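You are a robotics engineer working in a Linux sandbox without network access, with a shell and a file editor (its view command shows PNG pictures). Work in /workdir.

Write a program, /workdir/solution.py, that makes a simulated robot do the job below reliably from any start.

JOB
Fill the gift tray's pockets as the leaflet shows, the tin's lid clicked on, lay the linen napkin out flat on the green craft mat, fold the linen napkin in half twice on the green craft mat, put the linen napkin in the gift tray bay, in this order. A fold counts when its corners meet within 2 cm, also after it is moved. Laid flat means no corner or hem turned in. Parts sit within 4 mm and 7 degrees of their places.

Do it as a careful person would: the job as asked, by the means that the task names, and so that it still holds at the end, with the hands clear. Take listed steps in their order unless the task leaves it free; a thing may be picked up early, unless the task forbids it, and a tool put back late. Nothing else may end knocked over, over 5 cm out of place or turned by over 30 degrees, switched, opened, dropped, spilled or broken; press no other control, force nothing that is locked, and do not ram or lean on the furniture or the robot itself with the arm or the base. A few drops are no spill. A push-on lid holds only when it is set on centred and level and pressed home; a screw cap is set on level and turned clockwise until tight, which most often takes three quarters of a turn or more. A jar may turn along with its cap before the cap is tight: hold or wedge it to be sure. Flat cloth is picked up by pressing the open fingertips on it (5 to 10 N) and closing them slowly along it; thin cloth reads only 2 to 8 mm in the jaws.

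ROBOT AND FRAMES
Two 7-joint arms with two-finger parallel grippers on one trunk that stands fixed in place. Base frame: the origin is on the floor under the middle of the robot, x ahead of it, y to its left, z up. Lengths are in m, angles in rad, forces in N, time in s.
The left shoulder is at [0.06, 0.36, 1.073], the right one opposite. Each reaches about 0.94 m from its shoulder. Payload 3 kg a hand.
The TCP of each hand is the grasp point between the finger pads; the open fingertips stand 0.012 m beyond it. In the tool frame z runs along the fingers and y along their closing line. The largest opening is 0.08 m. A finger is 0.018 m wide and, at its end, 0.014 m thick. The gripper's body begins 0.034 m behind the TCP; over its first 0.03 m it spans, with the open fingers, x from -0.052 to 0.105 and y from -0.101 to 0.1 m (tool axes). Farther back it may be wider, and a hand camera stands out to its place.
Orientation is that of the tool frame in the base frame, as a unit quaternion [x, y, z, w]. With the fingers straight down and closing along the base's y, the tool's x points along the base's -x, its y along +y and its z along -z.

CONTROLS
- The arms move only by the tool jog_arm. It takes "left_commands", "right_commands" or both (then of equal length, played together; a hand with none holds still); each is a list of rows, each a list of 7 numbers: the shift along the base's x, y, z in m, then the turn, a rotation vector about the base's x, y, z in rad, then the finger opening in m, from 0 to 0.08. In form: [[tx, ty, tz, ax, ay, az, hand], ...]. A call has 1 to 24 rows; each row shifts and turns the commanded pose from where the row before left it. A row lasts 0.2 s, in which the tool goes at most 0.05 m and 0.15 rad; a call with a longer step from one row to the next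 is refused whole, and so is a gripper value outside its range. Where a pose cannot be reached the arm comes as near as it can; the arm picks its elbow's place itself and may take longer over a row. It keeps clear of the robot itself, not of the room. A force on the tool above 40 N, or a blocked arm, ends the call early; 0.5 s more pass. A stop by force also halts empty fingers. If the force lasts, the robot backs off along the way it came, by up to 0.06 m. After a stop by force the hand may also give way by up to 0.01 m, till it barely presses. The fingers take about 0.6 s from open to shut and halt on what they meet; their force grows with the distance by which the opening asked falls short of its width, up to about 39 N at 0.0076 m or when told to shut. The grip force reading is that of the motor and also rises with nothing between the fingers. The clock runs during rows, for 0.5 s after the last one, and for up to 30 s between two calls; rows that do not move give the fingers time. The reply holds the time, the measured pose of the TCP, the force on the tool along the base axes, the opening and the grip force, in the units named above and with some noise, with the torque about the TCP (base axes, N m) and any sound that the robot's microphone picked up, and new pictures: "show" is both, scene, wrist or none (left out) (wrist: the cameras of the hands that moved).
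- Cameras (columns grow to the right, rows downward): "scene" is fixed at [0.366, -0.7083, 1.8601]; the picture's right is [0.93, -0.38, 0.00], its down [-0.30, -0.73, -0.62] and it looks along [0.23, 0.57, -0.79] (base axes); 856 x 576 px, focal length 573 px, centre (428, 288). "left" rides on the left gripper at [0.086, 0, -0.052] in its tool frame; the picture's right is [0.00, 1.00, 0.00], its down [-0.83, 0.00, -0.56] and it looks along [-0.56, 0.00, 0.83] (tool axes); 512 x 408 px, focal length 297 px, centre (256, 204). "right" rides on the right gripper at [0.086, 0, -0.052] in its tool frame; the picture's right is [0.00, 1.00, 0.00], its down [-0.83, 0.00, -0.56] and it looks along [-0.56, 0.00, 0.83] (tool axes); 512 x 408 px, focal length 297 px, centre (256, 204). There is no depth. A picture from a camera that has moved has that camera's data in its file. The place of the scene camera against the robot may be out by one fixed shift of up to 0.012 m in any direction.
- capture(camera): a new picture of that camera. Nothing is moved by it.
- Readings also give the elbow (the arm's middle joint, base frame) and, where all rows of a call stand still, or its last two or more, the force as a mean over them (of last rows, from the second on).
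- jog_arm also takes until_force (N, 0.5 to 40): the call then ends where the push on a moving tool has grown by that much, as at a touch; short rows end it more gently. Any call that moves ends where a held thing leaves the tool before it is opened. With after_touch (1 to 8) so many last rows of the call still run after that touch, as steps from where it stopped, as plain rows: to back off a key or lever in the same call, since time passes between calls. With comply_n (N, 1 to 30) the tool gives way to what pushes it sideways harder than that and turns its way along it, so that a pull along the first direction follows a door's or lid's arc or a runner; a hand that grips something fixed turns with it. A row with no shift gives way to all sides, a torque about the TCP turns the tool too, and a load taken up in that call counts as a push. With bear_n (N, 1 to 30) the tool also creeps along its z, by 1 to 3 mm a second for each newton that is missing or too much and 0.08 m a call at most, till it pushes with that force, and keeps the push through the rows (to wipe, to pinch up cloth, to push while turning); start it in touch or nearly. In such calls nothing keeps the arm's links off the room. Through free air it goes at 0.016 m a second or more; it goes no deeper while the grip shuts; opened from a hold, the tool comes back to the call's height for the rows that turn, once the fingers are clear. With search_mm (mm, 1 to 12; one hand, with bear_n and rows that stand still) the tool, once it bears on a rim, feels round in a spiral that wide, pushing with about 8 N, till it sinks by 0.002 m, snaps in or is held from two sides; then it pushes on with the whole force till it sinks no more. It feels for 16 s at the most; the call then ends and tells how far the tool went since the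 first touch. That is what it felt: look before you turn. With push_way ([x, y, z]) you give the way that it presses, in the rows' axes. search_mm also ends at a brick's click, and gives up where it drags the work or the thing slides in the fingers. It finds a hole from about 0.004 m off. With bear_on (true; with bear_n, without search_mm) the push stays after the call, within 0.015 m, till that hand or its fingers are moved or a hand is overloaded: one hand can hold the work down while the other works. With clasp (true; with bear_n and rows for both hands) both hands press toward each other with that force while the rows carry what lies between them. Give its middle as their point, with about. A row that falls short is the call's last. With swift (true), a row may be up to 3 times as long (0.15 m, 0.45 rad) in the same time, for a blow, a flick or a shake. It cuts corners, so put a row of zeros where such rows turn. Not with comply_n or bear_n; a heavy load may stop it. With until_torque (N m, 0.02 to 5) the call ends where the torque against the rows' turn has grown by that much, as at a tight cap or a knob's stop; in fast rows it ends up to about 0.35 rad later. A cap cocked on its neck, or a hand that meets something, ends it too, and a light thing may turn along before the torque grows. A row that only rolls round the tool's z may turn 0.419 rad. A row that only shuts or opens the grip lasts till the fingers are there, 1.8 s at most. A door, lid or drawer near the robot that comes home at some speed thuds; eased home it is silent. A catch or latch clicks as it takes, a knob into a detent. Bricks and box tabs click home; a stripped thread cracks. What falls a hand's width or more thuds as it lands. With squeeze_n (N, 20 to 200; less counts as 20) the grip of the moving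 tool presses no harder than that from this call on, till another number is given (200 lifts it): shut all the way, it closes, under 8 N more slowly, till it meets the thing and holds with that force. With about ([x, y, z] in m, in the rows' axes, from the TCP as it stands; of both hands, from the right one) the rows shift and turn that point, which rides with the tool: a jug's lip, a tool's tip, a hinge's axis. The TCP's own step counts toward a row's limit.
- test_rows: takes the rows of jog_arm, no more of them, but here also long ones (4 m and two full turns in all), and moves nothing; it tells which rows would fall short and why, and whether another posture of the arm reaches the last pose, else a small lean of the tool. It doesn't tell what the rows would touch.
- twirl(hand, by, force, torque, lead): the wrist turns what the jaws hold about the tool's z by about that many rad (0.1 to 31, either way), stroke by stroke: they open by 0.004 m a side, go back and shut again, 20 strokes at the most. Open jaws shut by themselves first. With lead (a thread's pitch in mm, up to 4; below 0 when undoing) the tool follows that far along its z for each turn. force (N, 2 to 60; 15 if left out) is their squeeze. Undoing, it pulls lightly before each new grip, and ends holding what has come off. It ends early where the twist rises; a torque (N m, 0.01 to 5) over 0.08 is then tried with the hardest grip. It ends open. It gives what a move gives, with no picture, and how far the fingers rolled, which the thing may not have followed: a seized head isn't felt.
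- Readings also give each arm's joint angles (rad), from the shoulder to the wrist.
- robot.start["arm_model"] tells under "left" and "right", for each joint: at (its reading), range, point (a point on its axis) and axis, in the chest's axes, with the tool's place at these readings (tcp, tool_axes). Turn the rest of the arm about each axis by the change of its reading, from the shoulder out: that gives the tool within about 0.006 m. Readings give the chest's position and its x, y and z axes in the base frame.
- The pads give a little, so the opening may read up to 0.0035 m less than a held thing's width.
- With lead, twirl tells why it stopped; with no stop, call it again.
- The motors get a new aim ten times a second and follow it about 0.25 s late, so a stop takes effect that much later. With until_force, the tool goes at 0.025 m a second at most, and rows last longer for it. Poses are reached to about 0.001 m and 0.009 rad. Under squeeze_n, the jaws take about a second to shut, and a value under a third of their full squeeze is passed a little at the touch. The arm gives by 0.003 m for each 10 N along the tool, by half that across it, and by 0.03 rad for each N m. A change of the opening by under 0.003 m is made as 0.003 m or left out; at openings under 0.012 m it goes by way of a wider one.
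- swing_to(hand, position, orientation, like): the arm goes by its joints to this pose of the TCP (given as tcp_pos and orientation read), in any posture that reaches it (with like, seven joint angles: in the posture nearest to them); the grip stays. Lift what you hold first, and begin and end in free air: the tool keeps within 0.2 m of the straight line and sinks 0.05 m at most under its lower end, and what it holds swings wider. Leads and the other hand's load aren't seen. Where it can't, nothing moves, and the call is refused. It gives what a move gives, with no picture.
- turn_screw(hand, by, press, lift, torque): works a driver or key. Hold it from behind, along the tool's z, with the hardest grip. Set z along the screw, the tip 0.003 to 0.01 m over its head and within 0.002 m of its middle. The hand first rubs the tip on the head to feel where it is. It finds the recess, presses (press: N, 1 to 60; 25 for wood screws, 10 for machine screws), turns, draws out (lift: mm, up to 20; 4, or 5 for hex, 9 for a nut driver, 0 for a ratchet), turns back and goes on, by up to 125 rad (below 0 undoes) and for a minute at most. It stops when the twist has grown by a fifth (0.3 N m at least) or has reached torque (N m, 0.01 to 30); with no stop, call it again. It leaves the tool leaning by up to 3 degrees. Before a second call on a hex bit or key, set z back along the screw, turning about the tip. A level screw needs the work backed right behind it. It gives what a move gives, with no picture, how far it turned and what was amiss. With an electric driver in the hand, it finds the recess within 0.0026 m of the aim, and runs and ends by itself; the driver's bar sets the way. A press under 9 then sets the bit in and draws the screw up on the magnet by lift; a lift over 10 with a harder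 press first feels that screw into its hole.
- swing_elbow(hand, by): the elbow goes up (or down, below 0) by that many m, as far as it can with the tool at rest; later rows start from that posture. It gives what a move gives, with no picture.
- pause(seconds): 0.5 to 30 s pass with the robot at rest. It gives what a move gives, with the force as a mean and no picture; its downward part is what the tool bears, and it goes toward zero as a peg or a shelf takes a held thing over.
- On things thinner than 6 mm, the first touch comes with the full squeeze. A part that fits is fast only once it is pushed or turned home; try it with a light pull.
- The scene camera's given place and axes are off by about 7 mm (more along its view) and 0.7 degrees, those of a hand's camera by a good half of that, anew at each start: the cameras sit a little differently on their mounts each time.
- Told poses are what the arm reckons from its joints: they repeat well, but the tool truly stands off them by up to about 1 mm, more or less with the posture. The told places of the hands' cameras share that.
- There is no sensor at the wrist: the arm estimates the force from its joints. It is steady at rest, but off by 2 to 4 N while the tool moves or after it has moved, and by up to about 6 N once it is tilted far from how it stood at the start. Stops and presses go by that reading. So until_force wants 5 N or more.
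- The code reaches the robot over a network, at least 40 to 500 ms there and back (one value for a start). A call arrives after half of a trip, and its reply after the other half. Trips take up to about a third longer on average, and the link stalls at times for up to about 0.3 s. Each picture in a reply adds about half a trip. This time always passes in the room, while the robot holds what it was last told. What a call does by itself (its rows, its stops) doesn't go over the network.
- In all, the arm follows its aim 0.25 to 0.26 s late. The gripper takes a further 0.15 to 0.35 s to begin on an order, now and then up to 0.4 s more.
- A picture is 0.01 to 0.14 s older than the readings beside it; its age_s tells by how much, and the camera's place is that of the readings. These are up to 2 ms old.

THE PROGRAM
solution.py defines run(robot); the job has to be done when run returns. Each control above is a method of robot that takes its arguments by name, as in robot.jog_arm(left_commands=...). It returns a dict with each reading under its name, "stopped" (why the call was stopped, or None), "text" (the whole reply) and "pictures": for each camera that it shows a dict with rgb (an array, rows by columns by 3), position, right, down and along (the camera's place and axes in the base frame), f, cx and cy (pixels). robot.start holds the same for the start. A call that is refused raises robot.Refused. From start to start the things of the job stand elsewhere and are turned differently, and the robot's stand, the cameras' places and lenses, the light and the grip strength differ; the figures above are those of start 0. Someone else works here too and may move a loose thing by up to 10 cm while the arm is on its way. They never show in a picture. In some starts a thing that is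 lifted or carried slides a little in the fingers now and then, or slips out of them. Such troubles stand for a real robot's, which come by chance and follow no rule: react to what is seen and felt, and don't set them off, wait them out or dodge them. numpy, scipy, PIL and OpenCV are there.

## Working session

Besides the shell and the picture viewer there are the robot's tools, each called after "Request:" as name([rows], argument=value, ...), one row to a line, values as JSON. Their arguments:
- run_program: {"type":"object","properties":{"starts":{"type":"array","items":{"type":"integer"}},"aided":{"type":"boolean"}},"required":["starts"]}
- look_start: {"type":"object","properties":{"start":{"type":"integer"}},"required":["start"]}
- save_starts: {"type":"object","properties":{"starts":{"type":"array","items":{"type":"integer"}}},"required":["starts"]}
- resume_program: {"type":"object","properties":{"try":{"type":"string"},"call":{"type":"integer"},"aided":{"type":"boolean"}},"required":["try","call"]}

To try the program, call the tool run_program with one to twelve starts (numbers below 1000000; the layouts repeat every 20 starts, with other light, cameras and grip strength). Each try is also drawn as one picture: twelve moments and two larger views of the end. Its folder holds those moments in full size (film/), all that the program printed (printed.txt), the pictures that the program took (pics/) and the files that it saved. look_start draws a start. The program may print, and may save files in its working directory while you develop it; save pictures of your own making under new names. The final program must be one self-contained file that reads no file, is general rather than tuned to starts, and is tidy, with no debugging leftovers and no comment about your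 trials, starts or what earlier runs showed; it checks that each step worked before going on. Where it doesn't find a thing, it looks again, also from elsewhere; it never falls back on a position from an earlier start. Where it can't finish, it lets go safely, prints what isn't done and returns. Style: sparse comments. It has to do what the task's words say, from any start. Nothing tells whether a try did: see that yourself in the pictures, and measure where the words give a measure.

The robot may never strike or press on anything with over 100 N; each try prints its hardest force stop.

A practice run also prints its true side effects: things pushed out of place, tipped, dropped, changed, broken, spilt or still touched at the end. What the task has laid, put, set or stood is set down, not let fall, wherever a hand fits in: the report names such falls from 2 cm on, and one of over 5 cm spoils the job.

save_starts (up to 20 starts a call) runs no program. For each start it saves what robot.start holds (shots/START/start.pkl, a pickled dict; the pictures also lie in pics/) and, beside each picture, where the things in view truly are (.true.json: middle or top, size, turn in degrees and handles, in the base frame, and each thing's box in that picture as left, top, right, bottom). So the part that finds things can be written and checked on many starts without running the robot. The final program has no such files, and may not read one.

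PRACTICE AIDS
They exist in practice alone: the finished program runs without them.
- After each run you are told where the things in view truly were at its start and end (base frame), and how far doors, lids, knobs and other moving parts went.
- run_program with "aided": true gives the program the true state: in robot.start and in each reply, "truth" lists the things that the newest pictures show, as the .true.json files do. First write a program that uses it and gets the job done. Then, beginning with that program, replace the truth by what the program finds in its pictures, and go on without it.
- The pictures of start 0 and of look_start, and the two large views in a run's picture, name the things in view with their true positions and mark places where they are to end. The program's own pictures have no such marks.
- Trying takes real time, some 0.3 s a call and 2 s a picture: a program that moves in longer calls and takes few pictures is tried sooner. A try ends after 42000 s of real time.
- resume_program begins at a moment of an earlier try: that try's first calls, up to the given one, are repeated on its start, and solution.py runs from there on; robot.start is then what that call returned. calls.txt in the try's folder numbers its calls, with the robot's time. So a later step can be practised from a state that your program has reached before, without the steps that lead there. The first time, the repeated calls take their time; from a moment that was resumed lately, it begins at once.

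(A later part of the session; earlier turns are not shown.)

```bash
cd /workdir; sed -n 290,378p src/cloth.py
```

```text
        self.check("left")
        self.stage = "heaped"
        self.move(*rig.route("left", at(xy + 0.1 * (self.spot - xy), 1.0), yaw), pace=0.035)
        self.move(*rig.route("left", at(xy + 0.6 * (self.spot - xy), 1.25), 0.3), pace=0.035)
        self.move(*rig.route("left", at(self.spot, HIGHEST["left"]), SQUARE, np.radians(-60)), pace=0.035)

    def approach(self, hand, point, way, opening):
        """Brings the raised fingers round a point of the hanging cloth. Tells the way back."""
        way = np.clip(FACING[hand] + wrap(way - FACING[hand], np.pi), *SWEEP[hand])
        back = -at(heading(way), 0.25)
        self.move({hand: (point + 0.08 * back, aslant(way, RAISED), opening)}, {hand: (point + 0.04 * back,), "pace": 0.025},
                  {hand: (point,), "pace": 0.014})
        self.rig.look(hand)  #DBG
        return 0.12 * back * [1, 1, 0]

    def take(self, hand, point, way, opening, side=0, most=OPEN):
        """Closes on a point of the hanging cloth, the finger on that side at rest. Backs off from an empty or too thick bite."""
        back, aside = self.approach(hand, point, way, opening), at(across(heading(way)) * side * 0.45 * opening, 0)
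        self.move(*({hand: (point + t * aside, None, opening * (1 - t))} for t in (0.2, 0.4, 0.6, 1) if side), {hand: (None, None, 0.0)}, squeeze_n=200)
        dbg_take(self.rig, hand, way)  #DBG
        if side: self.rig.look(hand)  #DBG
        bite = self.rig.width(hand) * self.holds(hand)
        if not 0 < bite < most:
            self.move({hand: (point, None, opening)}, {hand: (point + back,)})
        return bite

    def comb(self, hand, tip, way):
        """Draws the nearly shut fingers down over the hanging tip, which turns a dog-ear out."""
        tag("comb"); print("comb", end=" ")  #DBG
        back = self.approach(hand, tip + UP * 0.038, way, OPEN)
        self.move({hand: (None, None, 0.004)})
        self.rig.look(hand)  #DBG
        self.rig.travel({hand: (tip - UP * 0.04,)}, pace=0.005, until_force=12)
        self.rig.look(hand)  #DBG
        self.move({hand: (None, None, OPEN)}, {hand: (tip - UP * 0.04 + back,)})

    def level(self, middle, apart, rots):
        """Swings both hands about each other till they are level, never farther apart than the cloth allows."""
        rig = self.rig
        start, span = (rig.pos("left") + rig.pos("right")) / 2, rig.pos("left") - rig.pos("right")
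        swing = Rot.align_vectors([[0, 1, 0]], [span])[0].as_rotvec()
        turns = {h: (rots[h] * rig.rot(h).inv()).as_rotvec() for h in HANDS}
        stations = []
        for t in np.arange(1, 9) / 8:
            half = Rot.from_rotvec(swing * t).apply(span) * (1 + t * (apart / norm(span) - 1)) / 2
            stations.append({h: (start + t * (middle - start) + FLANK[h] * half, Rot.from_rotvec(turns[h] * t) * rig.rot(h)) for h in HANDS})
        self.move(*stations, pace=0.03)

    def lowest_tip(self, hand):
        """The lowest tip of what the other hand holds, and the bearing along which it lies."""
        top, screens = HIGHEST[OTHER[hand]], []
        for drop in (0.36, 0.22):
            screens = [self.sight(hand, 0, top - drop, top - 0.04, 0.48)]
            if low := screens[0].lowest():
                screens += [self.sight(hand, aside, min(low[0][2], 1.32), low[0][2] + 0.14, 0.2) for aside in (-0.42, 0.42)]
                break
        found = hanging_tip(screens)
        dbg_tip(self.rig, OTHER[hand], found)  #DBG
        if found is None or norm(found[0][:2] - self.spot) > 0.16 or not 0.11 < top - found[0][2] < 0.485:
            raise Trouble("no tip of the napkin hangs free")
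        return found

    def hand_over(self, hand, comb=False):
        """The hand takes the lowest tip of what the other one holds, which then lets go."""
        rig, holder = self.rig, OTHER[hand]
        tag("tip " + hand)  #DBG
        if time.time() - _T0 > V["wall"]: raise SystemError("wall")  #DBG
        if rig.rot(hand).apply(UP)[2] < -0.85:
            self.move(*rig.route(hand, at(self.spot + [0, FLANK[hand] * 0.36], 1.12), FACING[hand] + FLANK[hand] * (np.pi - 0.2), -0.35, OPEN))
        for attempt in range(4):
            turn = attempt % 2 * (0.4 if hand == "right" else 0.28)
            self.move({holder: (at(self.spot, HIGHEST[holder]), aslant(FACING[holder] - turn, np.radians(-30)))}, pace=0.025)
            self.check(holder)
            if comb and not attempt:
                self.comb(hand, *self.lowest_tip(hand))
            tip, way = self.lowest_tip(hand)
            if self.take(hand, tip + UP * (0.016 + 0.005 * (hand == "right") + 0.009 * attempt), way, 0.075):
                break
        self.check(hand)
        self.level(at(self.spot, 1.33), np.clip(norm(rig.pos("left") - rig.pos("right")), 0.12, 0.22), {h: aslant(FACING[h], np.radians(-50)) for h in HANDS})
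        self.check(hand)
        self.move({holder: (None, None, 0.05)}, {holder: (at(self.spot + [0, FLANK[holder] * 0.24], 1.3),)})

    def second_corner(self):
        """The right hand takes the higher of the two corners that hang beside the left hand's. Tells the yaw that untwists the hem."""
        rig, top = self.rig, at(self.spot, 1.41)
        tag("B")  #DBG
        self.move(*rig.route("left", top, 1.5, 0.0), pace=0.025)
        yaws, bites, depth = list(np.radians([-65, -130, -195, 5, 70])), [], 0.017
```

```bash
cd /workdir; cat src/core.py; cat src/see_cloth.py
```

```text
"""Packs the gift tray, then lays out, folds and stows the napkin."""
import itertools

import cv2
import numpy as np
from scipy import ndimage
from scipy.optimize import least_squares
from scipy.spatial.transform import Rotation as Rot

HANDS = ("left", "right")
BENCH = 0.74
TIPS = 0.012
OPEN = 0.08
SQUARE = np.pi / 2
DOWN = Rot.from_quat([0, 1, 0, 0])
UP = np.array([0.0, 0.0, 1.0])
CAMERA_AT = np.array([0.086, 0.0, -0.052])
SHOULDER = {"left": np.array([0.06, 0.36, 1.073]), "right": np.array([0.06, -0.36, 1.073])}
norm = np.linalg.norm


class Trouble(Exception):
    """A step did not work."""


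# ---------------------------------------------------------------- geometry

def unit(v):
    v = np.asarray(v, float)
    return v / max(norm(v), 1e-12)


def heading(angle):
    return np.array([np.cos(angle), np.sin(angle)])


def bearing(v):
    return float(np.arctan2(v[1], v[0]))


def across(v):
    return np.array([-v[1], v[0]])


def wrap(angle, period=2 * np.pi):
    return (angle + period / 2) % period - period / 2


def at(xy, z):
    return np.array([xy[0], xy[1], z], float)


def upright(yaw=0.0, lean=0.0):
    """Fingers down, the camera behind the heading yaw, fingertips swung ahead by lean."""
    return Rot.from_euler("z", yaw) * Rot.from_euler("y", -lean) * DOWN


def radial(hand, xy):
    return bearing(np.asarray(xy)[:2] - SHOULDER[hand][:2])


def stretch(hand, pos, rot):
    """Distance from the shoulder to the wrist."""
    z = rot.apply(UP)
    v = np.asarray(pos) - 0.207 * z - SHOULDER[hand]
    axial = v @ z
    return float(np.hypot(axial, norm(v - axial * z) - 0.088))


def wrist_room(hand, xy, yaw):
    """Angle left to the nearer stop of the last joint; yaw is not wrapped."""
    turn = (yaw - radial(hand, xy)) * (1 if hand == "left" else -1)
    return min(2.07 - turn, turn + 3.64)


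def reaching(hand, pos, wanted):
    """The orientation nearest to the wanted one that the arm reaches comfortably."""
    side = at(across(heading(radial(hand, pos))), 0.0)
    tried = []
    for lean in sorted(np.radians(np.arange(-30, 76, 2)), key=abs):
        tried.append(Rot.from_rotvec(-lean * side) * wanted)
        if 0.27 <= stretch(hand, pos, tried[-1]) <= 0.69:
            return tried[-1]
    return min(tried, key=lambda rot: abs(stretch(hand, pos, rot) - 0.5))


def in_reach(hand, pos):
    return stretch(hand, pos, reaching(hand, pos, DOWN)) <= 0.692


def easy_yaw(hand, xy, yaw, period=np.pi, turn=0.0):
    """The equivalent yaw that suits the wrist best, also after a further turn."""
    return min((yaw + k * period for k in range(-4, 5)), key=lambda y: abs(y + turn / 2 - radial(hand, xy))
               + 30 * max(0.0, 0.3 - min(wrist_room(hand, xy, y), wrist_room(hand, xy, y + turn))))


class View:
    """A picture with the pose of its camera."""

    def __init__(self, picture, mount=None, opening=OPEN):
        self.rgb = np.asarray(picture["rgb"])
        self.light = np.log(cv2.GaussianBlur(self.rgb.astype(np.float32), (0, 0), 0.7) + 4)
        self.told = np.array(picture["position"], float), Rot.from_matrix(
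            np.array([picture["right"], picture["down"], picture["along"]], float).T).as_matrix()
        self.f, self.centre = picture["f"], np.array([picture["cx"], picture["cy"]]) - 0.5
        self.size = self.rgb.shape[1::-1]
        self.opening, self.clear = opening, self.unhidden(opening)
        self.correct(np.zeros(6) if mount is None else mount)

    def unhidden(self, opening):
        """One where neither the hand's own fingers nor the picture's border are near."""
        mask = np.zeros(self.size[::-1], np.uint8)
        mask[3:-3, 3:-3] = 1
        axes = np.array([[0, 1, 0], [-0.829, 0, -0.559], [-0.559, 0, 0.829]])
        for side in (-1, 1):
            box = np.array([[x, side * (opening / 2 + y), z] for x in (-0.013, 0.013) for y, z in
                            ((-0.002, 0.014), (0.018, 0.014), (-0.002, -0.034), (0.036, -0.034))])
            q = (box - CAMERA_AT) @ axes.T
            cv2.fillConvexPoly(mask, cv2.convexHull(np.int32(q[:, :2] / q[:, 2:] * self.f + self.centre)), 0)
        return np.float32(mask)

    def correct(self, mount):
        pos, axes = self.told
        self.pos = pos + axes @ mount[:3]
        self.axes = axes @ Rot.from_rotvec(mount[3:]).as_matrix()

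    def project(self, points):
        q = (np.asarray(points, float) - self.pos) @ self.axes
        return q[..., :2] / np.maximum(q[..., 2:], 1e-4) * self.f + self.centre

    def ray(self, pixels):
        q = (np.asarray(pixels, float) - self.centre) / self.f
        return np.concatenate([q, np.ones_like(q[..., :1])], -1) @ self.axes.T

    def on_plane(self, pixels, z):
        d = self.ray(pixels)
        return self.pos + d * (z - self.pos[2]) / np.minimum(d[..., 2:], -1e-6)

    def sample(self, image, pixels):
        p = np.asarray(pixels, np.float32)
        grid = p.reshape(-1, p.shape[-2], 2)
        out = cv2.remap(image, grid[..., 0], grid[..., 1], cv2.INTER_LINEAR, borderValue=0)
        return out.reshape(p.shape[:-1] + image.shape[2:])


class Chart:
    """A level raster over the bench: columns run along x, rows along y."""

    def __init__(self, middle, half, step):
        self.step = step
        self.origin = np.asarray(middle, float)[:2] - half
        n = np.round(2 * np.broadcast_to(half, 2) / step).astype(int) + 1
        self.xy = self.origin + step * np.stack(np.meshgrid(np.arange(n[0]), np.arange(n[1])), -1)

    def draw(self, view, image, z):
        points = np.concatenate([self.xy, np.full(self.xy.shape[:2] + (1,), z)], -1)
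        return view.sample(image, view.project(points))

    def world(self, cells):
        return self.origin + self.step * np.asarray(cells, float)

    def cell(self, xy):
        return (np.asarray(xy, float) - self.origin) / self.step


# ---------------------------------------------------------------- the robot

class Rig:
    """Both arms, moved through absolute poses."""

    def __init__(self, robot):
        self.robot = robot
        self.state = dict(robot.start)
        self.grip = {h: OPEN for h in HANDS}
        self.mount = {h: np.zeros(6) for h in HANDS}
        self.heard = ""
        dbg_init(self)  #DBG
        self.aim = {h: (self.pos(h), self.rot(h)) for h in HANDS}

    def call(self, control, **arguments):
        reply = getattr(self.robot, control)(**arguments)
        self.state.update(reply)
        self.heard += "".join(line for line in reply["text"].lower().splitlines() if "sound" in line or "heard" in line)
        dbg_call(self, control, arguments, reply)  #DBG
        return reply

    def pos(self, hand):
        return np.array(self.state[hand + "_tcp_pos"], float)

    def rot(self, hand):
        return Rot.from_quat(self.state[hand + "_orientation"])

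    def force(self, hand):
        return np.array(self.state[hand + "_contact_force"], float)

    def width(self, hand):
        return float(self.state[hand + "_grip_width"])

    def joints(self, hand):
        return np.array(self.state[hand + "_joint angles"], float)

    def yaw(self, hand):
        """The hand's yaw, unwrapped the way its last joint stands."""
        y = self.rot(hand).apply([0, 1, 0])
        rough = radial(hand, self.pos(hand)) + self.joints(hand)[6] * (1 if hand == "left" else -1)
        return rough + wrap(bearing(y) - np.pi / 2 - rough)

    def look(self, hand):
        return View(self.call("capture", camera=hand)["pictures"][hand], self.mount[hand], self.width(hand))

    def play(self, rows, **options):
        """Sends rows in as many calls as needed; returns why they stopped, or None."""
        for first in range(0, len(next(iter(rows.values()))), 24):
            batch = {h: np.array(r[first:first + 24], float) for h, r in rows.items()}
            stopped = self.call("jog_arm", **{h + "_commands": r.tolist() for h, r in batch.items()}, **options)["stopped"]
            for h, r in batch.items():
                pos, rot = self.aim[h]
                for row in r:
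                    pos, rot = pos + row[:3], Rot.from_rotvec(row[3:6]) * rot
                self.aim[h] = pos, rot
                if not stopped and (norm(pos - self.pos(h)) > 0.014 or (rot * self.rot(h).inv()).magnitude() > 0.12):
                    stopped = "fell short"
                    log("FELL SHORT", h, pos)  #DBG
            if stopped:
                self.aim.update({h: (self.pos(h), self.rot(h)) for h in rows})
                return stopped
        return None

    def settle(self, *hands):
        """At rest in free air, the measured pose is the commanded one."""
        self.aim.update({h: (self.pos(h), self.rot(h)) for h in hands})

    def travel(self, *stations, pace=0.048, **options):
        """Each station maps hands to (position, orientation, opening); None keeps a value."""
        hands = [h for h in HANDS if any(h in s for s in stations)]
        now = dict(self.aim)
        rows = {h: [] for h in hands}
        for station in stations:
            steps = {}
            for h in hands:
                pos, rot, grip = (*station.get(h, ()), None, None, None)[:3]
                pos = now[h][0] if pos is None else np.asarray(pos, float)
                rot = now[h][1] if rot is None else rot
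                if grip is not None:
                    self.grip[h] = float(np.clip(grip, 0.0, OPEN))
                steps[h] = np.r_[pos - now[h][0], (rot * now[h][1].inv()).as_rotvec()]
                now[h] = pos, rot
            need = max(max(norm(s[:3]) / station.get("pace", pace), norm(s[3:]) / 0.145) for s in steps.values())
            n = max(int(np.ceil(need)), station.get("rows", 1))
            for h in hands:
                rows[h] += [np.r_[steps[h] / n, self.grip[h]]] * n
        return self.play(rows, **options)

    def route(self, hand, pos, yaw, lean=None, grip=None):
        """Stations of a straight move in which the wrist turns the way its joint allows."""
        start, pos, yaw0 = self.pos(hand), np.asarray(pos, float), self.yaw(hand)
        goal = reaching(hand, pos, upright(yaw)) if lean is None else upright(yaw, lean)
        tilt0 = (upright(yaw0).inv() * self.rot(hand)).as_rotvec()
        tilt1 = (upright(yaw).inv() * goal).as_rotvec()
        n = int(np.ceil(abs(yaw - yaw0) / 1.4)) or 1
        return [{hand: (start + t * (pos - start),
                        upright(yaw0 + t * (yaw - yaw0)) * Rot.from_rotvec(tilt0 + t * (tilt1 - tilt0)), grip)}
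                for t in np.arange(1, n + 1) / n]

    def untwist(self, hand):
        """High above the bench, brings the arm back to its plain posture if it has left it."""
        q = self.joints(hand)
        if self.pos(hand)[2] > 1.0 and max(abs(q[2]), abs(q[4]) / 1.5) > 0.7:
            try:
                self.call("swing_to", hand=hand, position=self.aim[hand][0].tolist(), orientation=self.aim[hand][1].as_quat().tolist(),
                          like=[radial(hand, self.pos(hand)) * (-1 if hand == "left" else 1), 0.0, 0.0, q[3], 0.0, q[5], q[6]])
            except self.robot.Refused as e:
                log("REFUSED", e)  #DBG
                return
            self.settle(hand)

    def go(self, hand, pos=None, rot=None, grip=None, **options):
        return self.travel({hand: (pos, rot, grip)}, **options)


def viewpoint(camera, yaw, lean):
    """Where the TCP is when the hand's camera is at this place."""
    return np.asarray(camera, float) - upright(yaw, lean).apply(CAMERA_AT)


# ---------------------------------------------------------------- seeing the mat and the napkin

MAT = 0.742
SIDE = 0.335
CORNERS = np.array([(-1, -1), (1, -1), (1, 1), (-1, 1)])


def redness(rgb):
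    light = np.log(cv2.GaussianBlur(rgb.astype(np.float32), (0, 0), 0.8) + 4)
    return light[..., 0] - light[..., 1]


def grown(mask, by):
    return cv2.dilate(mask.astype(np.uint8), cv2.getStructuringElement(cv2.MORPH_ELLIPSE, (2 * by + 1,) * 2)) > 0


def biggest(mask, weight=None):
    labels, count = ndimage.label(mask)
    if not count:
        return mask
    return labels == 1 + np.argmax(ndimage.sum(mask if weight is None else weight, labels, range(1, count + 1)))


class Frame:
    """A level rectangle: local x points away from the robot, local y to its left."""

    def __init__(self, centre, yaw, half):
        self.centre, self.yaw, self.half = np.asarray(centre, float), yaw, np.asarray(half, float)
        self.axes = np.array([heading(yaw), across(heading(yaw))])

    def local(self, xy):
        return (np.asarray(xy, float)[..., :2] - self.centre) @ self.axes.T

    def world(self, xy):
        return self.centre + np.asarray(xy, float) @ self.axes

    def holds(self, xy, margin=0.0):
        return np.all(np.abs(self.local(xy)) <= self.half - margin, axis=-1)


def enclosing(points):
    """The smallest Frame round the points."""
    yaw = wrap(np.radians(cv2.minAreaRect(np.float32(points) * 1000)[2]), np.pi / 2)
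    turned = Frame((0, 0), yaw, (0, 0))
    low, high = turned.local(points).min(0), turned.local(points).max(0)
    return Frame(turned.world((low + high) / 2), yaw, (high - low) / 2)


def depth_in(polygon, xy):
    return cv2.pointPolygonTest(np.float32(polygon * 1000), (float(xy[0]) * 1000, float(xy[1]) * 1000), True) / 1000


def green_area(views):
    chart = Chart((0.7, 0.3), np.array([0.55, 0.75]), 0.003)
    green = sum(chart.draw(v, np.float32((redness(v.rgb) < -0.17) & (v.rgb[..., 1] > 0.97 * v.rgb[..., 2])), MAT) for v in views)
    green = biggest(ndimage.binary_opening(green > 0.5, iterations=2))
    return enclosing(chart.xy[green]) if green.sum() > 1000 else None


def napkin_pixels(view, mat, brown):
    red = redness(view.rgb)
    sure = ndimage.binary_opening(red > brown + 0.18, iterations=1)
    if sure.sum() < 150:
        return None
    level = np.median(red[biggest(sure)])
    sure = ndimage.binary_opening(red > level - 0.17, iterations=1)
    grid = np.stack(np.meshgrid(np.arange(view.size[0]), np.arange(view.size[1])), -1)
    over_mat = mat.holds(view.on_plane(grid, MAT), 0.012)
    mask = sure | (over_mat & (red > level - 0.55)) | (grown(sure, 2) & (red > level - 0.28))
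    return ndimage.binary_fill_holes(biggest(mask, sure))


class Outline:
    """The napkin's outline on a level plane, in steps of 2 mm."""
    STEP = 0.002

    def __init__(self, view, mask, z):
        contour = max(cv2.findContours(cv2.resize(mask.astype(np.uint8), None, fx=2, fy=2, interpolation=cv2.INTER_NEAREST),
                                       cv2.RETR_EXTERNAL, cv2.CHAIN_APPROX_NONE)[0], key=len)[:, 0]
        cut = grown(view.clear < 1, 2)[contour[:, 1] // 2, contour[:, 0] // 2]
        pixels = ndimage.gaussian_filter1d((contour - 0.5) / 2, 2.0, axis=0, mode="wrap")
        points = view.on_plane(pixels, z)[:, :2]
        away = norm(points - view.pos[:2], axis=1)
        points = view.pos[:2] + (points - view.pos[:2]) * np.minimum(1, 0.9 / away)[:, None]
        path = np.r_[0, np.cumsum(norm(np.diff(points, axis=0), axis=1))]
        marks = np.arange(0, path[-1], self.STEP)
        self.points = np.stack([np.interp(marks, path, points[:, i]) for i in (0, 1)], 1)
        self.seen = np.interp(marks, path, 1.0 * (cut | (away > 0.9))) < 0.01
        moments = cv2.moments(np.float32(self.points * 1000))
        self.area = moments["m00"] / 1e6
        self.centre = np.array([moments["m10"], moments["m01"]]) / max(moments["m00"], 1) / 1000
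        self.quad = quad = self.quadrangle()
        self.sides = norm(quad - np.roll(quad, 1, 0), axis=1)
        self.skew = norm(quad[1] - quad[3]) - norm(quad[0] - quad[2])
        self.turn = bearing(quad[1] + quad[2] - quad[0] - quad[3])
        self.dent = max(abs(depth_in(quad, p)) for p in self.points)
        self.blunt = norm(self.points - quad[:, None], axis=2).min(1)

    def core(self, depth):
        """The places that lie this far inside the outline, or as far as any does."""
        places = Chart(self.centre, 0.2, 0.006).xy.reshape(-1, 2)
        depths = np.array([depth_in(self.points, xy) for xy in places])
        return places[depths >= min(depth, depths.max())]

    def quadrangle(self):
        """The corners of the four lines that fit the outline: near right, far right, far left, near left."""
        box = enclosing(self.points)
        local, lines = box.local(self.points), []
        for axis, side in ((1, -1), (0, 1), (1, 1), (0, -1)):
            points = self.points[(np.abs(local[:, 1 - axis]) < 0.85 * box.half[1 - axis]) & (side * local[:, axis] > box.half[axis] - 0.035)]
            if len(points) < 20:
                return box.world(box.half * CORNERS)
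            vx, vy, x, y = cv2.fitLine(np.float32(points * 1000), cv2.DIST_L1, 0, 0.01, 0.001).ravel()
            lines.append(np.cross([x / 1000, y / 1000, 1], [vx, vy, 0]))
        crossings = np.cross(np.roll(lines, 1, 0), lines)
        return crossings[:, :2] / crossings[:, 2:]

    def is_oblong(self, length, width, dent, blunt):
        """Whether the sides along x and along y lie within these bounds, straight and with sharp corners."""
        low, high = np.array([width, length] * 2).T
        return bool(np.all((low <= self.sides) & (self.sides <= high)) and self.dent <= dent and self.blunt.max() <= blunt)
```

```bash
cd /workdir; cat src/tray.py
```

```text
# ---------------------------------------------------------------- filling the tray

CRUISE = 0.815
SEATS = {TIN: (None, RIM, FLOOR), CUP: (None, RIM, FLOOR), MATCHBOX: (None, RIM, FLOOR), VIAL: (None, RIM, FLOOR),
         LID: (TIN, FLOOR + 0.04, FLOOR + 0.031), CANDLE: (CUP, FLOOR + 0.034, FLOOR + 0.005)}


def clearance(points, pos, rot, opening):
    """How far the tops of standing things are from the gripper's fingers and body."""
    x, y, z = rot.inv().apply(points - pos).T
    y = np.abs(y)
    boxes = [(np.abs(x) - 0.011, y - opening / 2 - 0.014 - 0.3 * np.clip(0.005 - z, 0, 0.04), z - TIPS),
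             (np.abs(x) - 0.036, y - 0.101, z + 0.034), (np.abs(x - 0.0265) - 0.0785, y - 0.05, z + 0.034)]
    return min((norm(np.maximum(b, 0), axis=0) + np.minimum(np.max(b, axis=0), 0)).min() for b in map(np.array, boxes))


class Packer:
    """The right hand's work on the tray."""

    def __init__(self, rig):
        self.rig, self.rim, self.wood, self.brown = rig, None, None, None
        self.loose, self.seated, self.clutter, self.source = {}, {}, np.zeros((0, 3)), None

    @property
    def tray(self):
        return Frame(self.rim[:2], self.rim[5], TRAY)

    # ------------------------------------------------------------ looking

    def view_at(self, hand, pos, yaw, lean=None):
        rig = self.rig
        while lean is not None and not 0.24 < stretch(hand, pos, upright(yaw, lean)) < 0.68:
            pos = pos + at(heading(radial(hand, pos)), 0) * (0.01 if stretch(hand, pos, upright(yaw, lean)) < 0.4 else -0.01)
        rig.travel(*rig.route(hand, pos, yaw, lean))
        rig.untwist(hand)
        return rig.look(hand)

    def view_down(self, hand, xy, height):
        lean = np.radians(-25)
        return self.view_at(hand, viewpoint(at(xy, BENCH + height), 0.0, lean), 0.0, lean)

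    def find_tray(self):
        before = [] if self.rim is None else [(self.rim[:2], 0.45)]
        for xy, height in before + [((0.48, -0.18), 0.54), ((0.5, 0.05), 0.54), ((0.5, -0.42), 0.54), ((0.6, -0.1), 0.45)]:
            view = self.view_down("right", xy, height)
            rim = locate_tray(view, self.rim)
            if rim is not None:
                self.rim = rim
                return view
        raise Trouble("the tray was not found")

    def calibrate(self, hand, views, slack):
        """Finds how the camera really sits on the hand, from views of the tray from several sides."""
        x, share = fit(POCKETS, views, self.rim, slack, (12, 8, 5, 3, 2, 2), np.zeros(6))
        log("calibrated", hand, x, share)  #DBG
        if share < 0.7:
            raise Trouble(f"the {hand} camera's views of the tray do not agree")
        self.rig.mount[hand] = x[6:]
        self.brown = np.median(Chart(self.tray.world(BAY), 0.07, 0.004).draw(views[-1], redness(views[-1].rgb), FLOOR))
        return x[:6]

    def prepare(self):
        rig = self.rig
        rig.go("left", [0.45, 0.5, 1.05])
        views = [self.find_tray()]
        for x, turn in ((0.08, 1.4), (0.03, 0.0), (0.0, -1.1)):
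            xy = self.tray.world([x, ROW])
            views.append(self.view_at("right", at(xy, 0.9), radial("right", xy) + turn))
        overviews = self.overviews()
        self.rim = self.calibrate("right", views + overviews, LEVEL)
        self.take_stock(overviews)
        rig.travel(*rig.route("right", at(self.tray.world([0.03, -0.4]), 0.95), 0.0))
        xy = self.tray.world([0.05, 0.03])
        self.calibrate("left", [self.view_at("left", at(xy, 0.92), radial("left", xy) + turn) for turn in (0.8, -0.9)]
                       + [self.view_down("left", self.tray.world([0, 0.1]), 0.42)], np.zeros(6))
        rig.travel(*rig.route("left", at(self.tray.world([0.1, 0.55]), 1.1), 0.0))

    def overviews(self):
        return [self.view_down("right", self.tray.world(xy), 0.36) for xy in ([0.09, -0.17], [0.0, -0.3])]

    def take_stock(self, views):
        """Notes where the loose parts stand and what else could be in the hand's way."""
        tray, view = self.tray, views[0]
        chart = Chart(tray.world([0.03, -0.26]), 0.09, 0.004)
        self.wood = np.median(tints(chart.draw(view, view.light, BENCH)).reshape(-1, 3), 0)
        self.loose = {}
        for part in sorted(set(PARTS) - set(self.seated), key=(LID, TIN, CANDLE, MATCHBOX, CUP, VIAL).index):
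            pose = part.locate(views, self.wood, Frame(tray.world([0.04, -0.2]), tray.yaw, (0.22, 0.24)), self.others(part).values())
            dbg_part("stock", part, pose)  #DBG
            if pose is not None:
                self.loose[part] = pose
        chart, points = Chart(tray.world([0.08, -0.25]), 0.36, 0.01), []
        for view in views:
            tint = tints(chart.draw(view, view.light, BENCH + 0.03)) - self.wood
            red_or_blue = (tint[..., 0] > 0.36) | ((tint[..., 0] < -0.3) & (tint[..., 1] < -0.38))
            xy = chart.xy[ndimage.binary_opening(red_or_blue & (chart.draw(view, view.clear, BENCH + 0.03) > 0.99))]
            points += [at(p, BENCH + 0.06) for p in xy if not tray.holds(p) and all(norm(p - o[:2]) > 0.05 for o in self.loose.values())]
        strip = np.array([[at(tray.world([x, y]), BENCH) for y in np.arange(-0.3, -0.09, 0.01)] for x in np.arange(0.15, 0.36, 0.005)])
        bench = views[0].sample(wooden(views[0], self.wood), views[0].project(strip)).mean(1)
        edge = strip[np.flatnonzero(np.r_[1, bench] > 0.4).max().clip(0, len(strip) - 1), 0]
        log("leaflet", edge, "clutter", len(points))  #DBG
        points += [edge + at(np.array([0.5 * z, y]) @ tray.axes, z) for y in np.arange(-0.12, 0.32, 0.02) for z in np.arange(0.02, 0.2, 0.02)]
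        self.clutter = np.array(points)

    def others(self, part):
        return {p: pose for p, pose in (self.loose | self.seated).items() if p is not part}

    def check_tray(self, view):
        contours = [c for c, part in zip(POCKETS, (None, MATCHBOX, VIAL, TIN, CUP)) if part not in self.seated]
        rim, share = fit(contours, [view], self.rim, [0.002, 0.002, 0, 0, 0, 0.01], (6, 4, 2))
        log("tray", (rim[:6] - self.rim)[[0, 1, 5]] * 1000, round(share, 2))  #DBG
        if share < 0.18:
            raise Trouble("the tray has moved")

    def refind_tray(self):
        """Follows the tray, and what sits in it, if it has been moved."""
        rim, before = self.rim, self.tray
        self.find_tray()
        log("refound", (self.rim - rim)[[0, 1, 5]] * 1000)  #DBG
        if norm(self.rim[:2] - rim[:2]) < 0.003 and abs(wrap(self.rim[5] - rim[5])) < 0.025:
            self.rim = rim
        for pose in self.seated.values():
            pose[:2] = self.tray.world(before.local(pose))

    # ------------------------------------------------------------ moves

    def move(self, *stations, **options):
        stopped = self.rig.travel(*stations, **options)
        if stopped:
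            raise Trouble(f"a move ended early: {stopped}")

    def strain(self, pos, yaw, lean, opening, obstacles):
        """How unsuitable a pose of the hand is."""
        rot = upright(yaw, lean)
        reach = [stretch("right", at(pos, z), rot) for z in (pos[2], 0.86)]
        if wrist_room("right", pos, yaw) < 0.25 or min(reach) < 0.188 or max(reach) > 0.692:
            return 1e4
        return ((max(0.018 - clearance(obstacles, pos, rot, opening), 0) / 0.005) ** 2 + (max(0.25 - min(reach), 0) / 0.03) ** 2
                + ((yaw - radial("right", pos)) / 1.6) ** 2 + (lean / 0.25) ** 2)

    def plan(self, part, pose, goal):
        """The hand's height over the part's foot, its lean, its yaws at both places and the width that it grips."""
        obstacles = np.vstack([self.clutter] + [placed(o, p.outline(p.height)) for p, o in self.others(part).items()])
        rim = [at(self.tray.world(TRAY * s), RIM) for t in np.linspace(-1, 1, 25) for s in ((t, -1), (1, t), (-1, t))]
        yaws = np.radians(np.arange(-180, 271, 15 if part.round else 90))
        options = []
        for lean in np.radians([0, -10, 10, -20, 20, -28]):
            above = part.clear + TIPS * np.cos(lean) + 0.009 * abs(np.sin(lean))
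            for side in (0,) if part.round else (0, 1):
                width, chosen = 2 * part.half[1 - side], []
                for place, gap, near in ((pose, 0.02, np.vstack([obstacles, rim])), (goal, 0.008, obstacles)):
                    turns = yaws if part.round else yaws[side::2] + wrap(place[5], np.pi)
                    chosen.append(min((self.strain(place[:3] + UP * above, yaw, lean, width + gap, near), yaw) for yaw in turns))
                options.append((chosen[0][0] + chosen[1][0] + side, above, lean, chosen[0][1], chosen[1][1], width))
        log("plan", part.name, np.array(min(options)))  #DBG
        if min(options)[0] >= 1e4:
            raise Trouble(f"the {part.name} is out of reach")
        return min(options)[1:]

    def carry(self, pos, yaw, lean, grip=None):
        """Goes over the standing things, swinging wide of the shoulder."""
        rig = self.rig
        start, yaw0 = rig.pos("right"), rig.yaw("right")
        tilt = (upright(yaw0, lean).inv() * rig.rot("right")).as_rotvec()
        stations = []
        for t in np.arange(1, 7) / 6:
            place, turn = start + t * (pos - start), yaw0 + t * (yaw - yaw0)
            rot = upright(turn, lean) * Rot.from_rotvec(tilt * (1 - t))
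            while t < 1 and stretch("right", place, rot) < 0.22:
                place = place + at(heading(radial("right", place)), 0) * 0.01
            stations.append({"right": (place, rot, grip)})
        self.move(*stations, pace=0.035)

    def in_hand(self, part, view, near):
        """The part's pose in the hand's own axes, as the view shows it."""
        pos, rot = self.rig.pos("right"), self.rig.rot("right")
        pose, share = part.fit([view], pose_of(pos + rot.apply(near[0]), rot * near[1]), LOOSE, (16, 10, 5, 3, 3))
        log("in hand", part.name, share, np.degrees(pose[3:6]))  #DBG
        dbg_part("hand", part, pose)  #DBG
        if share < 0.45:
            raise Trouble(f"the {part.name} is not between the fingers")
        return self.to_hand(pose)

    def to_hand(self, pose):
        back = self.rig.rot("right").inv()
        return back.apply(pose[:3] - self.rig.pos("right")), back * attitude(pose)

    def goal(self, part):
        base, _, floor = SEATS[part]
        xy = self.tray.world(part.pocket) if base is None else self.seated[base][:2]
        return np.r_[xy, floor, 0, 0, self.rim[5] + SQUARE]

    def take(self, part):
        rig, known = self.rig, self.loose[part]
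        above, lean, yaw, yaw_there, width = self.plan(part, known, self.goal(part))
        self.carry(at(known, max(CRUISE + 0.03, BENCH + above + 0.07)), yaw, lean, min(width + 0.022, OPEN))
        pose, share = part.fit([rig.look("right")], known, LEVEL, (14, 8, 4, 2))
        log("refind", part.name, share)  #DBG
        dbg_part("near", part, pose)  #DBG
        if share < 0.6:
            raise Trouble(f"the {part.name} has moved")
        rot = upright(yaw + pose[5] - known[5], lean)
        self.move({"right": (at(pose, BENCH + part.height + 0.025), rot)})
        self.move({"right": (at(pose, BENCH + above),)}, until_force=9)
        if abs(self.in_hand(part, rig.look("right"), self.to_hand(pose))[0][1]) > 0.005:
            raise Trouble(f"the {part.name} has moved")
        self.move({"right": (None, None, 0.0)}, squeeze_n=part.squeeze)
        self.source = rig.pos("right"), rig.yaw("right"), lean
        if abs(rig.width("right") - width) > 0.005:
            raise Trouble(f"the {part.name} was not gripped")
        foot, turn = self.to_hand(pose)
        held = foot * [1, 0, 1], turn
        shown = self.in_hand(part, rig.look("right"), held)
        self.move({"right": (at(pose, CRUISE + above),)}, pace=0.025)
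        self.carry(at(self.goal(part), CRUISE + above), yaw_there, lean)
        return held, shown

    def slid(self, part, view, held, shown):
        """The hold as it is now: the one that was taken, changed by what the view shows to have changed."""
        now = self.in_hand(part, view, shown)
        middle = UP * part.height / 2
        shift, turn = now[0] + now[1].apply(middle) - shown[0] - shown[1].apply(middle), now[1] * shown[1].inv()
        log("slid", shift * 1000, np.degrees(turn.as_rotvec()))  #DBG
        shift = shift if norm(shift) > 0.003 else np.zeros(3)
        turned = turn * held[1] if turn.magnitude() > 0.08 else held[1]
        return held[0] + held[1].apply(middle) + shift - turned.apply(middle), turned

    def aim(self, part, held, z):
        """The hand's pose that has the held part upright over its place, with its foot at z."""
        rot, goal = self.rig.rot("right"), self.goal(part)
        pose = pose_of(np.zeros(3), rot * held[1])
        rot = Rot.from_rotvec([0, 0, 0 if part.round else wrap(goal[5] - pose[5], np.pi)]) * Rot.from_rotvec(at(-pose[3:5], 0)) * rot
        return at(goal, z) - rot.apply(held[0]), rot

    def sink(self, part, taken, shown):
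        """Lowers the part into its place; where it lands on the edge, it tries beside that."""
        rig, (_, mouth, floor) = self.rig, SEATS[part]
        view = rig.look("right")
        self.check_tray(view)
        self.move({"right": self.aim(part, self.slid(part, view, taken, shown), mouth + 0.008)}, pace=0.02)
        for aside in np.array([(0, 0), (-2.5, 0), (2.5, 0), (-5, 0), (0, 2.5), (0, -2.5), (5, 0), (-2.5, 2.5), (-2.5, -2.5), (-7.5, 0)]) / 1000:
            held = self.slid(part, rig.look("right"), taken, shown)
            pos, rot = self.aim(part, held, mouth + 0.003)
            self.move({"right": (pos + upright(rig.yaw("right")).apply(at(aside * [-1, 1], 0)), rot)}, pace=0.02)
            rig.travel({"right": (rig.aim["right"][0] - UP * (mouth - floor + 0.009),)}, pace=0.004, until_force=12)
            foot = rig.pos("right") + rig.rot("right").apply(held[0])
            log("landed", aside, (foot - self.goal(part)[:3]) * 1000)  #DBG
            if foot[2] < floor + 0.008:
                return
            print("~" + part.name, end=" ")  #DBG
            self.move({"right": (rig.pos("right") + UP * (mouth + 0.008 - foot[2]),)}, pace=0.01)
        raise Trouble(f"the {part.name} does not go into its place")

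    def let_go(self):
        rig = self.rig
        rig.go("right", grip=max(rig.width("right") + 0.012, 0.03))
        rig.travel({"right": (at(rig.pos("right"), 0.88),)}, pace=0.025)
        self.source = None

    def put(self, part, taken, shown):
        rig = self.rig
        self.sink(part, taken, shown)
        if part is LID:
            rig.travel({"right": (rig.pos("right") - UP * 0.02,)}, pace=0.002, until_force=25)
        self.let_go()
        pose, share = part.fit([rig.look("right")], self.goal(part), [0.003, 0.003, 0, 0, 0, 0.1])
        log("seated", part.name, round(share, 2), (pose - self.goal(part))[[0, 1, 5]] * 1000)  #DBG
        dbg_part("seated", part, pose)  #DBG
        if share < 0.25:
            raise Trouble(f"the {part.name} is not in its place")
        self.seated[part] = pose
        del self.loose[part]

    def click_lid(self):
        """Presses the lid with the shut fingertips till it is heard or felt to be home."""
        rig, pose = self.rig, self.seated[TIN]
        for force, aside in ((32, 0), (39, 0), (36, 0.014), (36, -0.014)):
            xy = pose[:2] + aside * heading(rig.yaw("right"))
            rig.travel({"right": (at(xy, 0.83), upright(rig.yaw("right")), 0.0)}, {"right": (at(xy, 0.817),)})
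            rig.travel({"right": (at(xy, 0.785),)}, pace=0.002, until_force=force)
            height = rig.pos("right")[2] - TIPS - SEATS[LID][2] - LID.height
            log("pressed", height, rig.heard)  #DBG
            rig.travel({"right": (at(xy, 0.86),)})
            if "snap" in rig.heard or (force > 32 and not aside and abs(height) < 0.001):
                return
        raise Trouble("the lid does not click on")

    def set_back(self):
        """Returns what the fingers still hold to where it was taken."""
        rig = self.rig
        if self.source is not None and rig.width("right") > 0.005:
            pos, yaw, lean = self.source
            if norm(rig.pos("right") - pos) > 0.004:
                rig.go("right", at(rig.pos("right"), pos[2] - BENCH + CRUISE))
                self.carry(pos + UP * (CRUISE - BENCH), yaw, lean)
                rig.go("right", pos + UP * 0.02)
                rig.travel({"right": (pos - UP * 0.002,)}, pace=0.005, until_force=9)
        self.let_go()
        rig.go("right", grip=OPEN)

    def fill(self):
        for part in PARTS:
            for _ in range(6):
                tag(part.name)  #DBG
                try:
                    if part not in self.loose:
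                        raise Trouble(f"the {part.name} was not found")
                    self.put(part, *self.take(part))
                    break
                except Trouble as trouble:
                    log("TROUBLE", trouble); print("!", part.name, str(trouble)[-70:-45] if "early" in str(trouble) else str(trouble)[-14:], end="; ")  #DBG
                    self.rig.look("right")  #DBG
                    self.set_back()
                    self.refind_tray()
                    self.take_stock(self.overviews())
            else:
                raise Trouble(f"the {part.name} could not be put in its place")
            if part is LID:
                self.click_lid()
```

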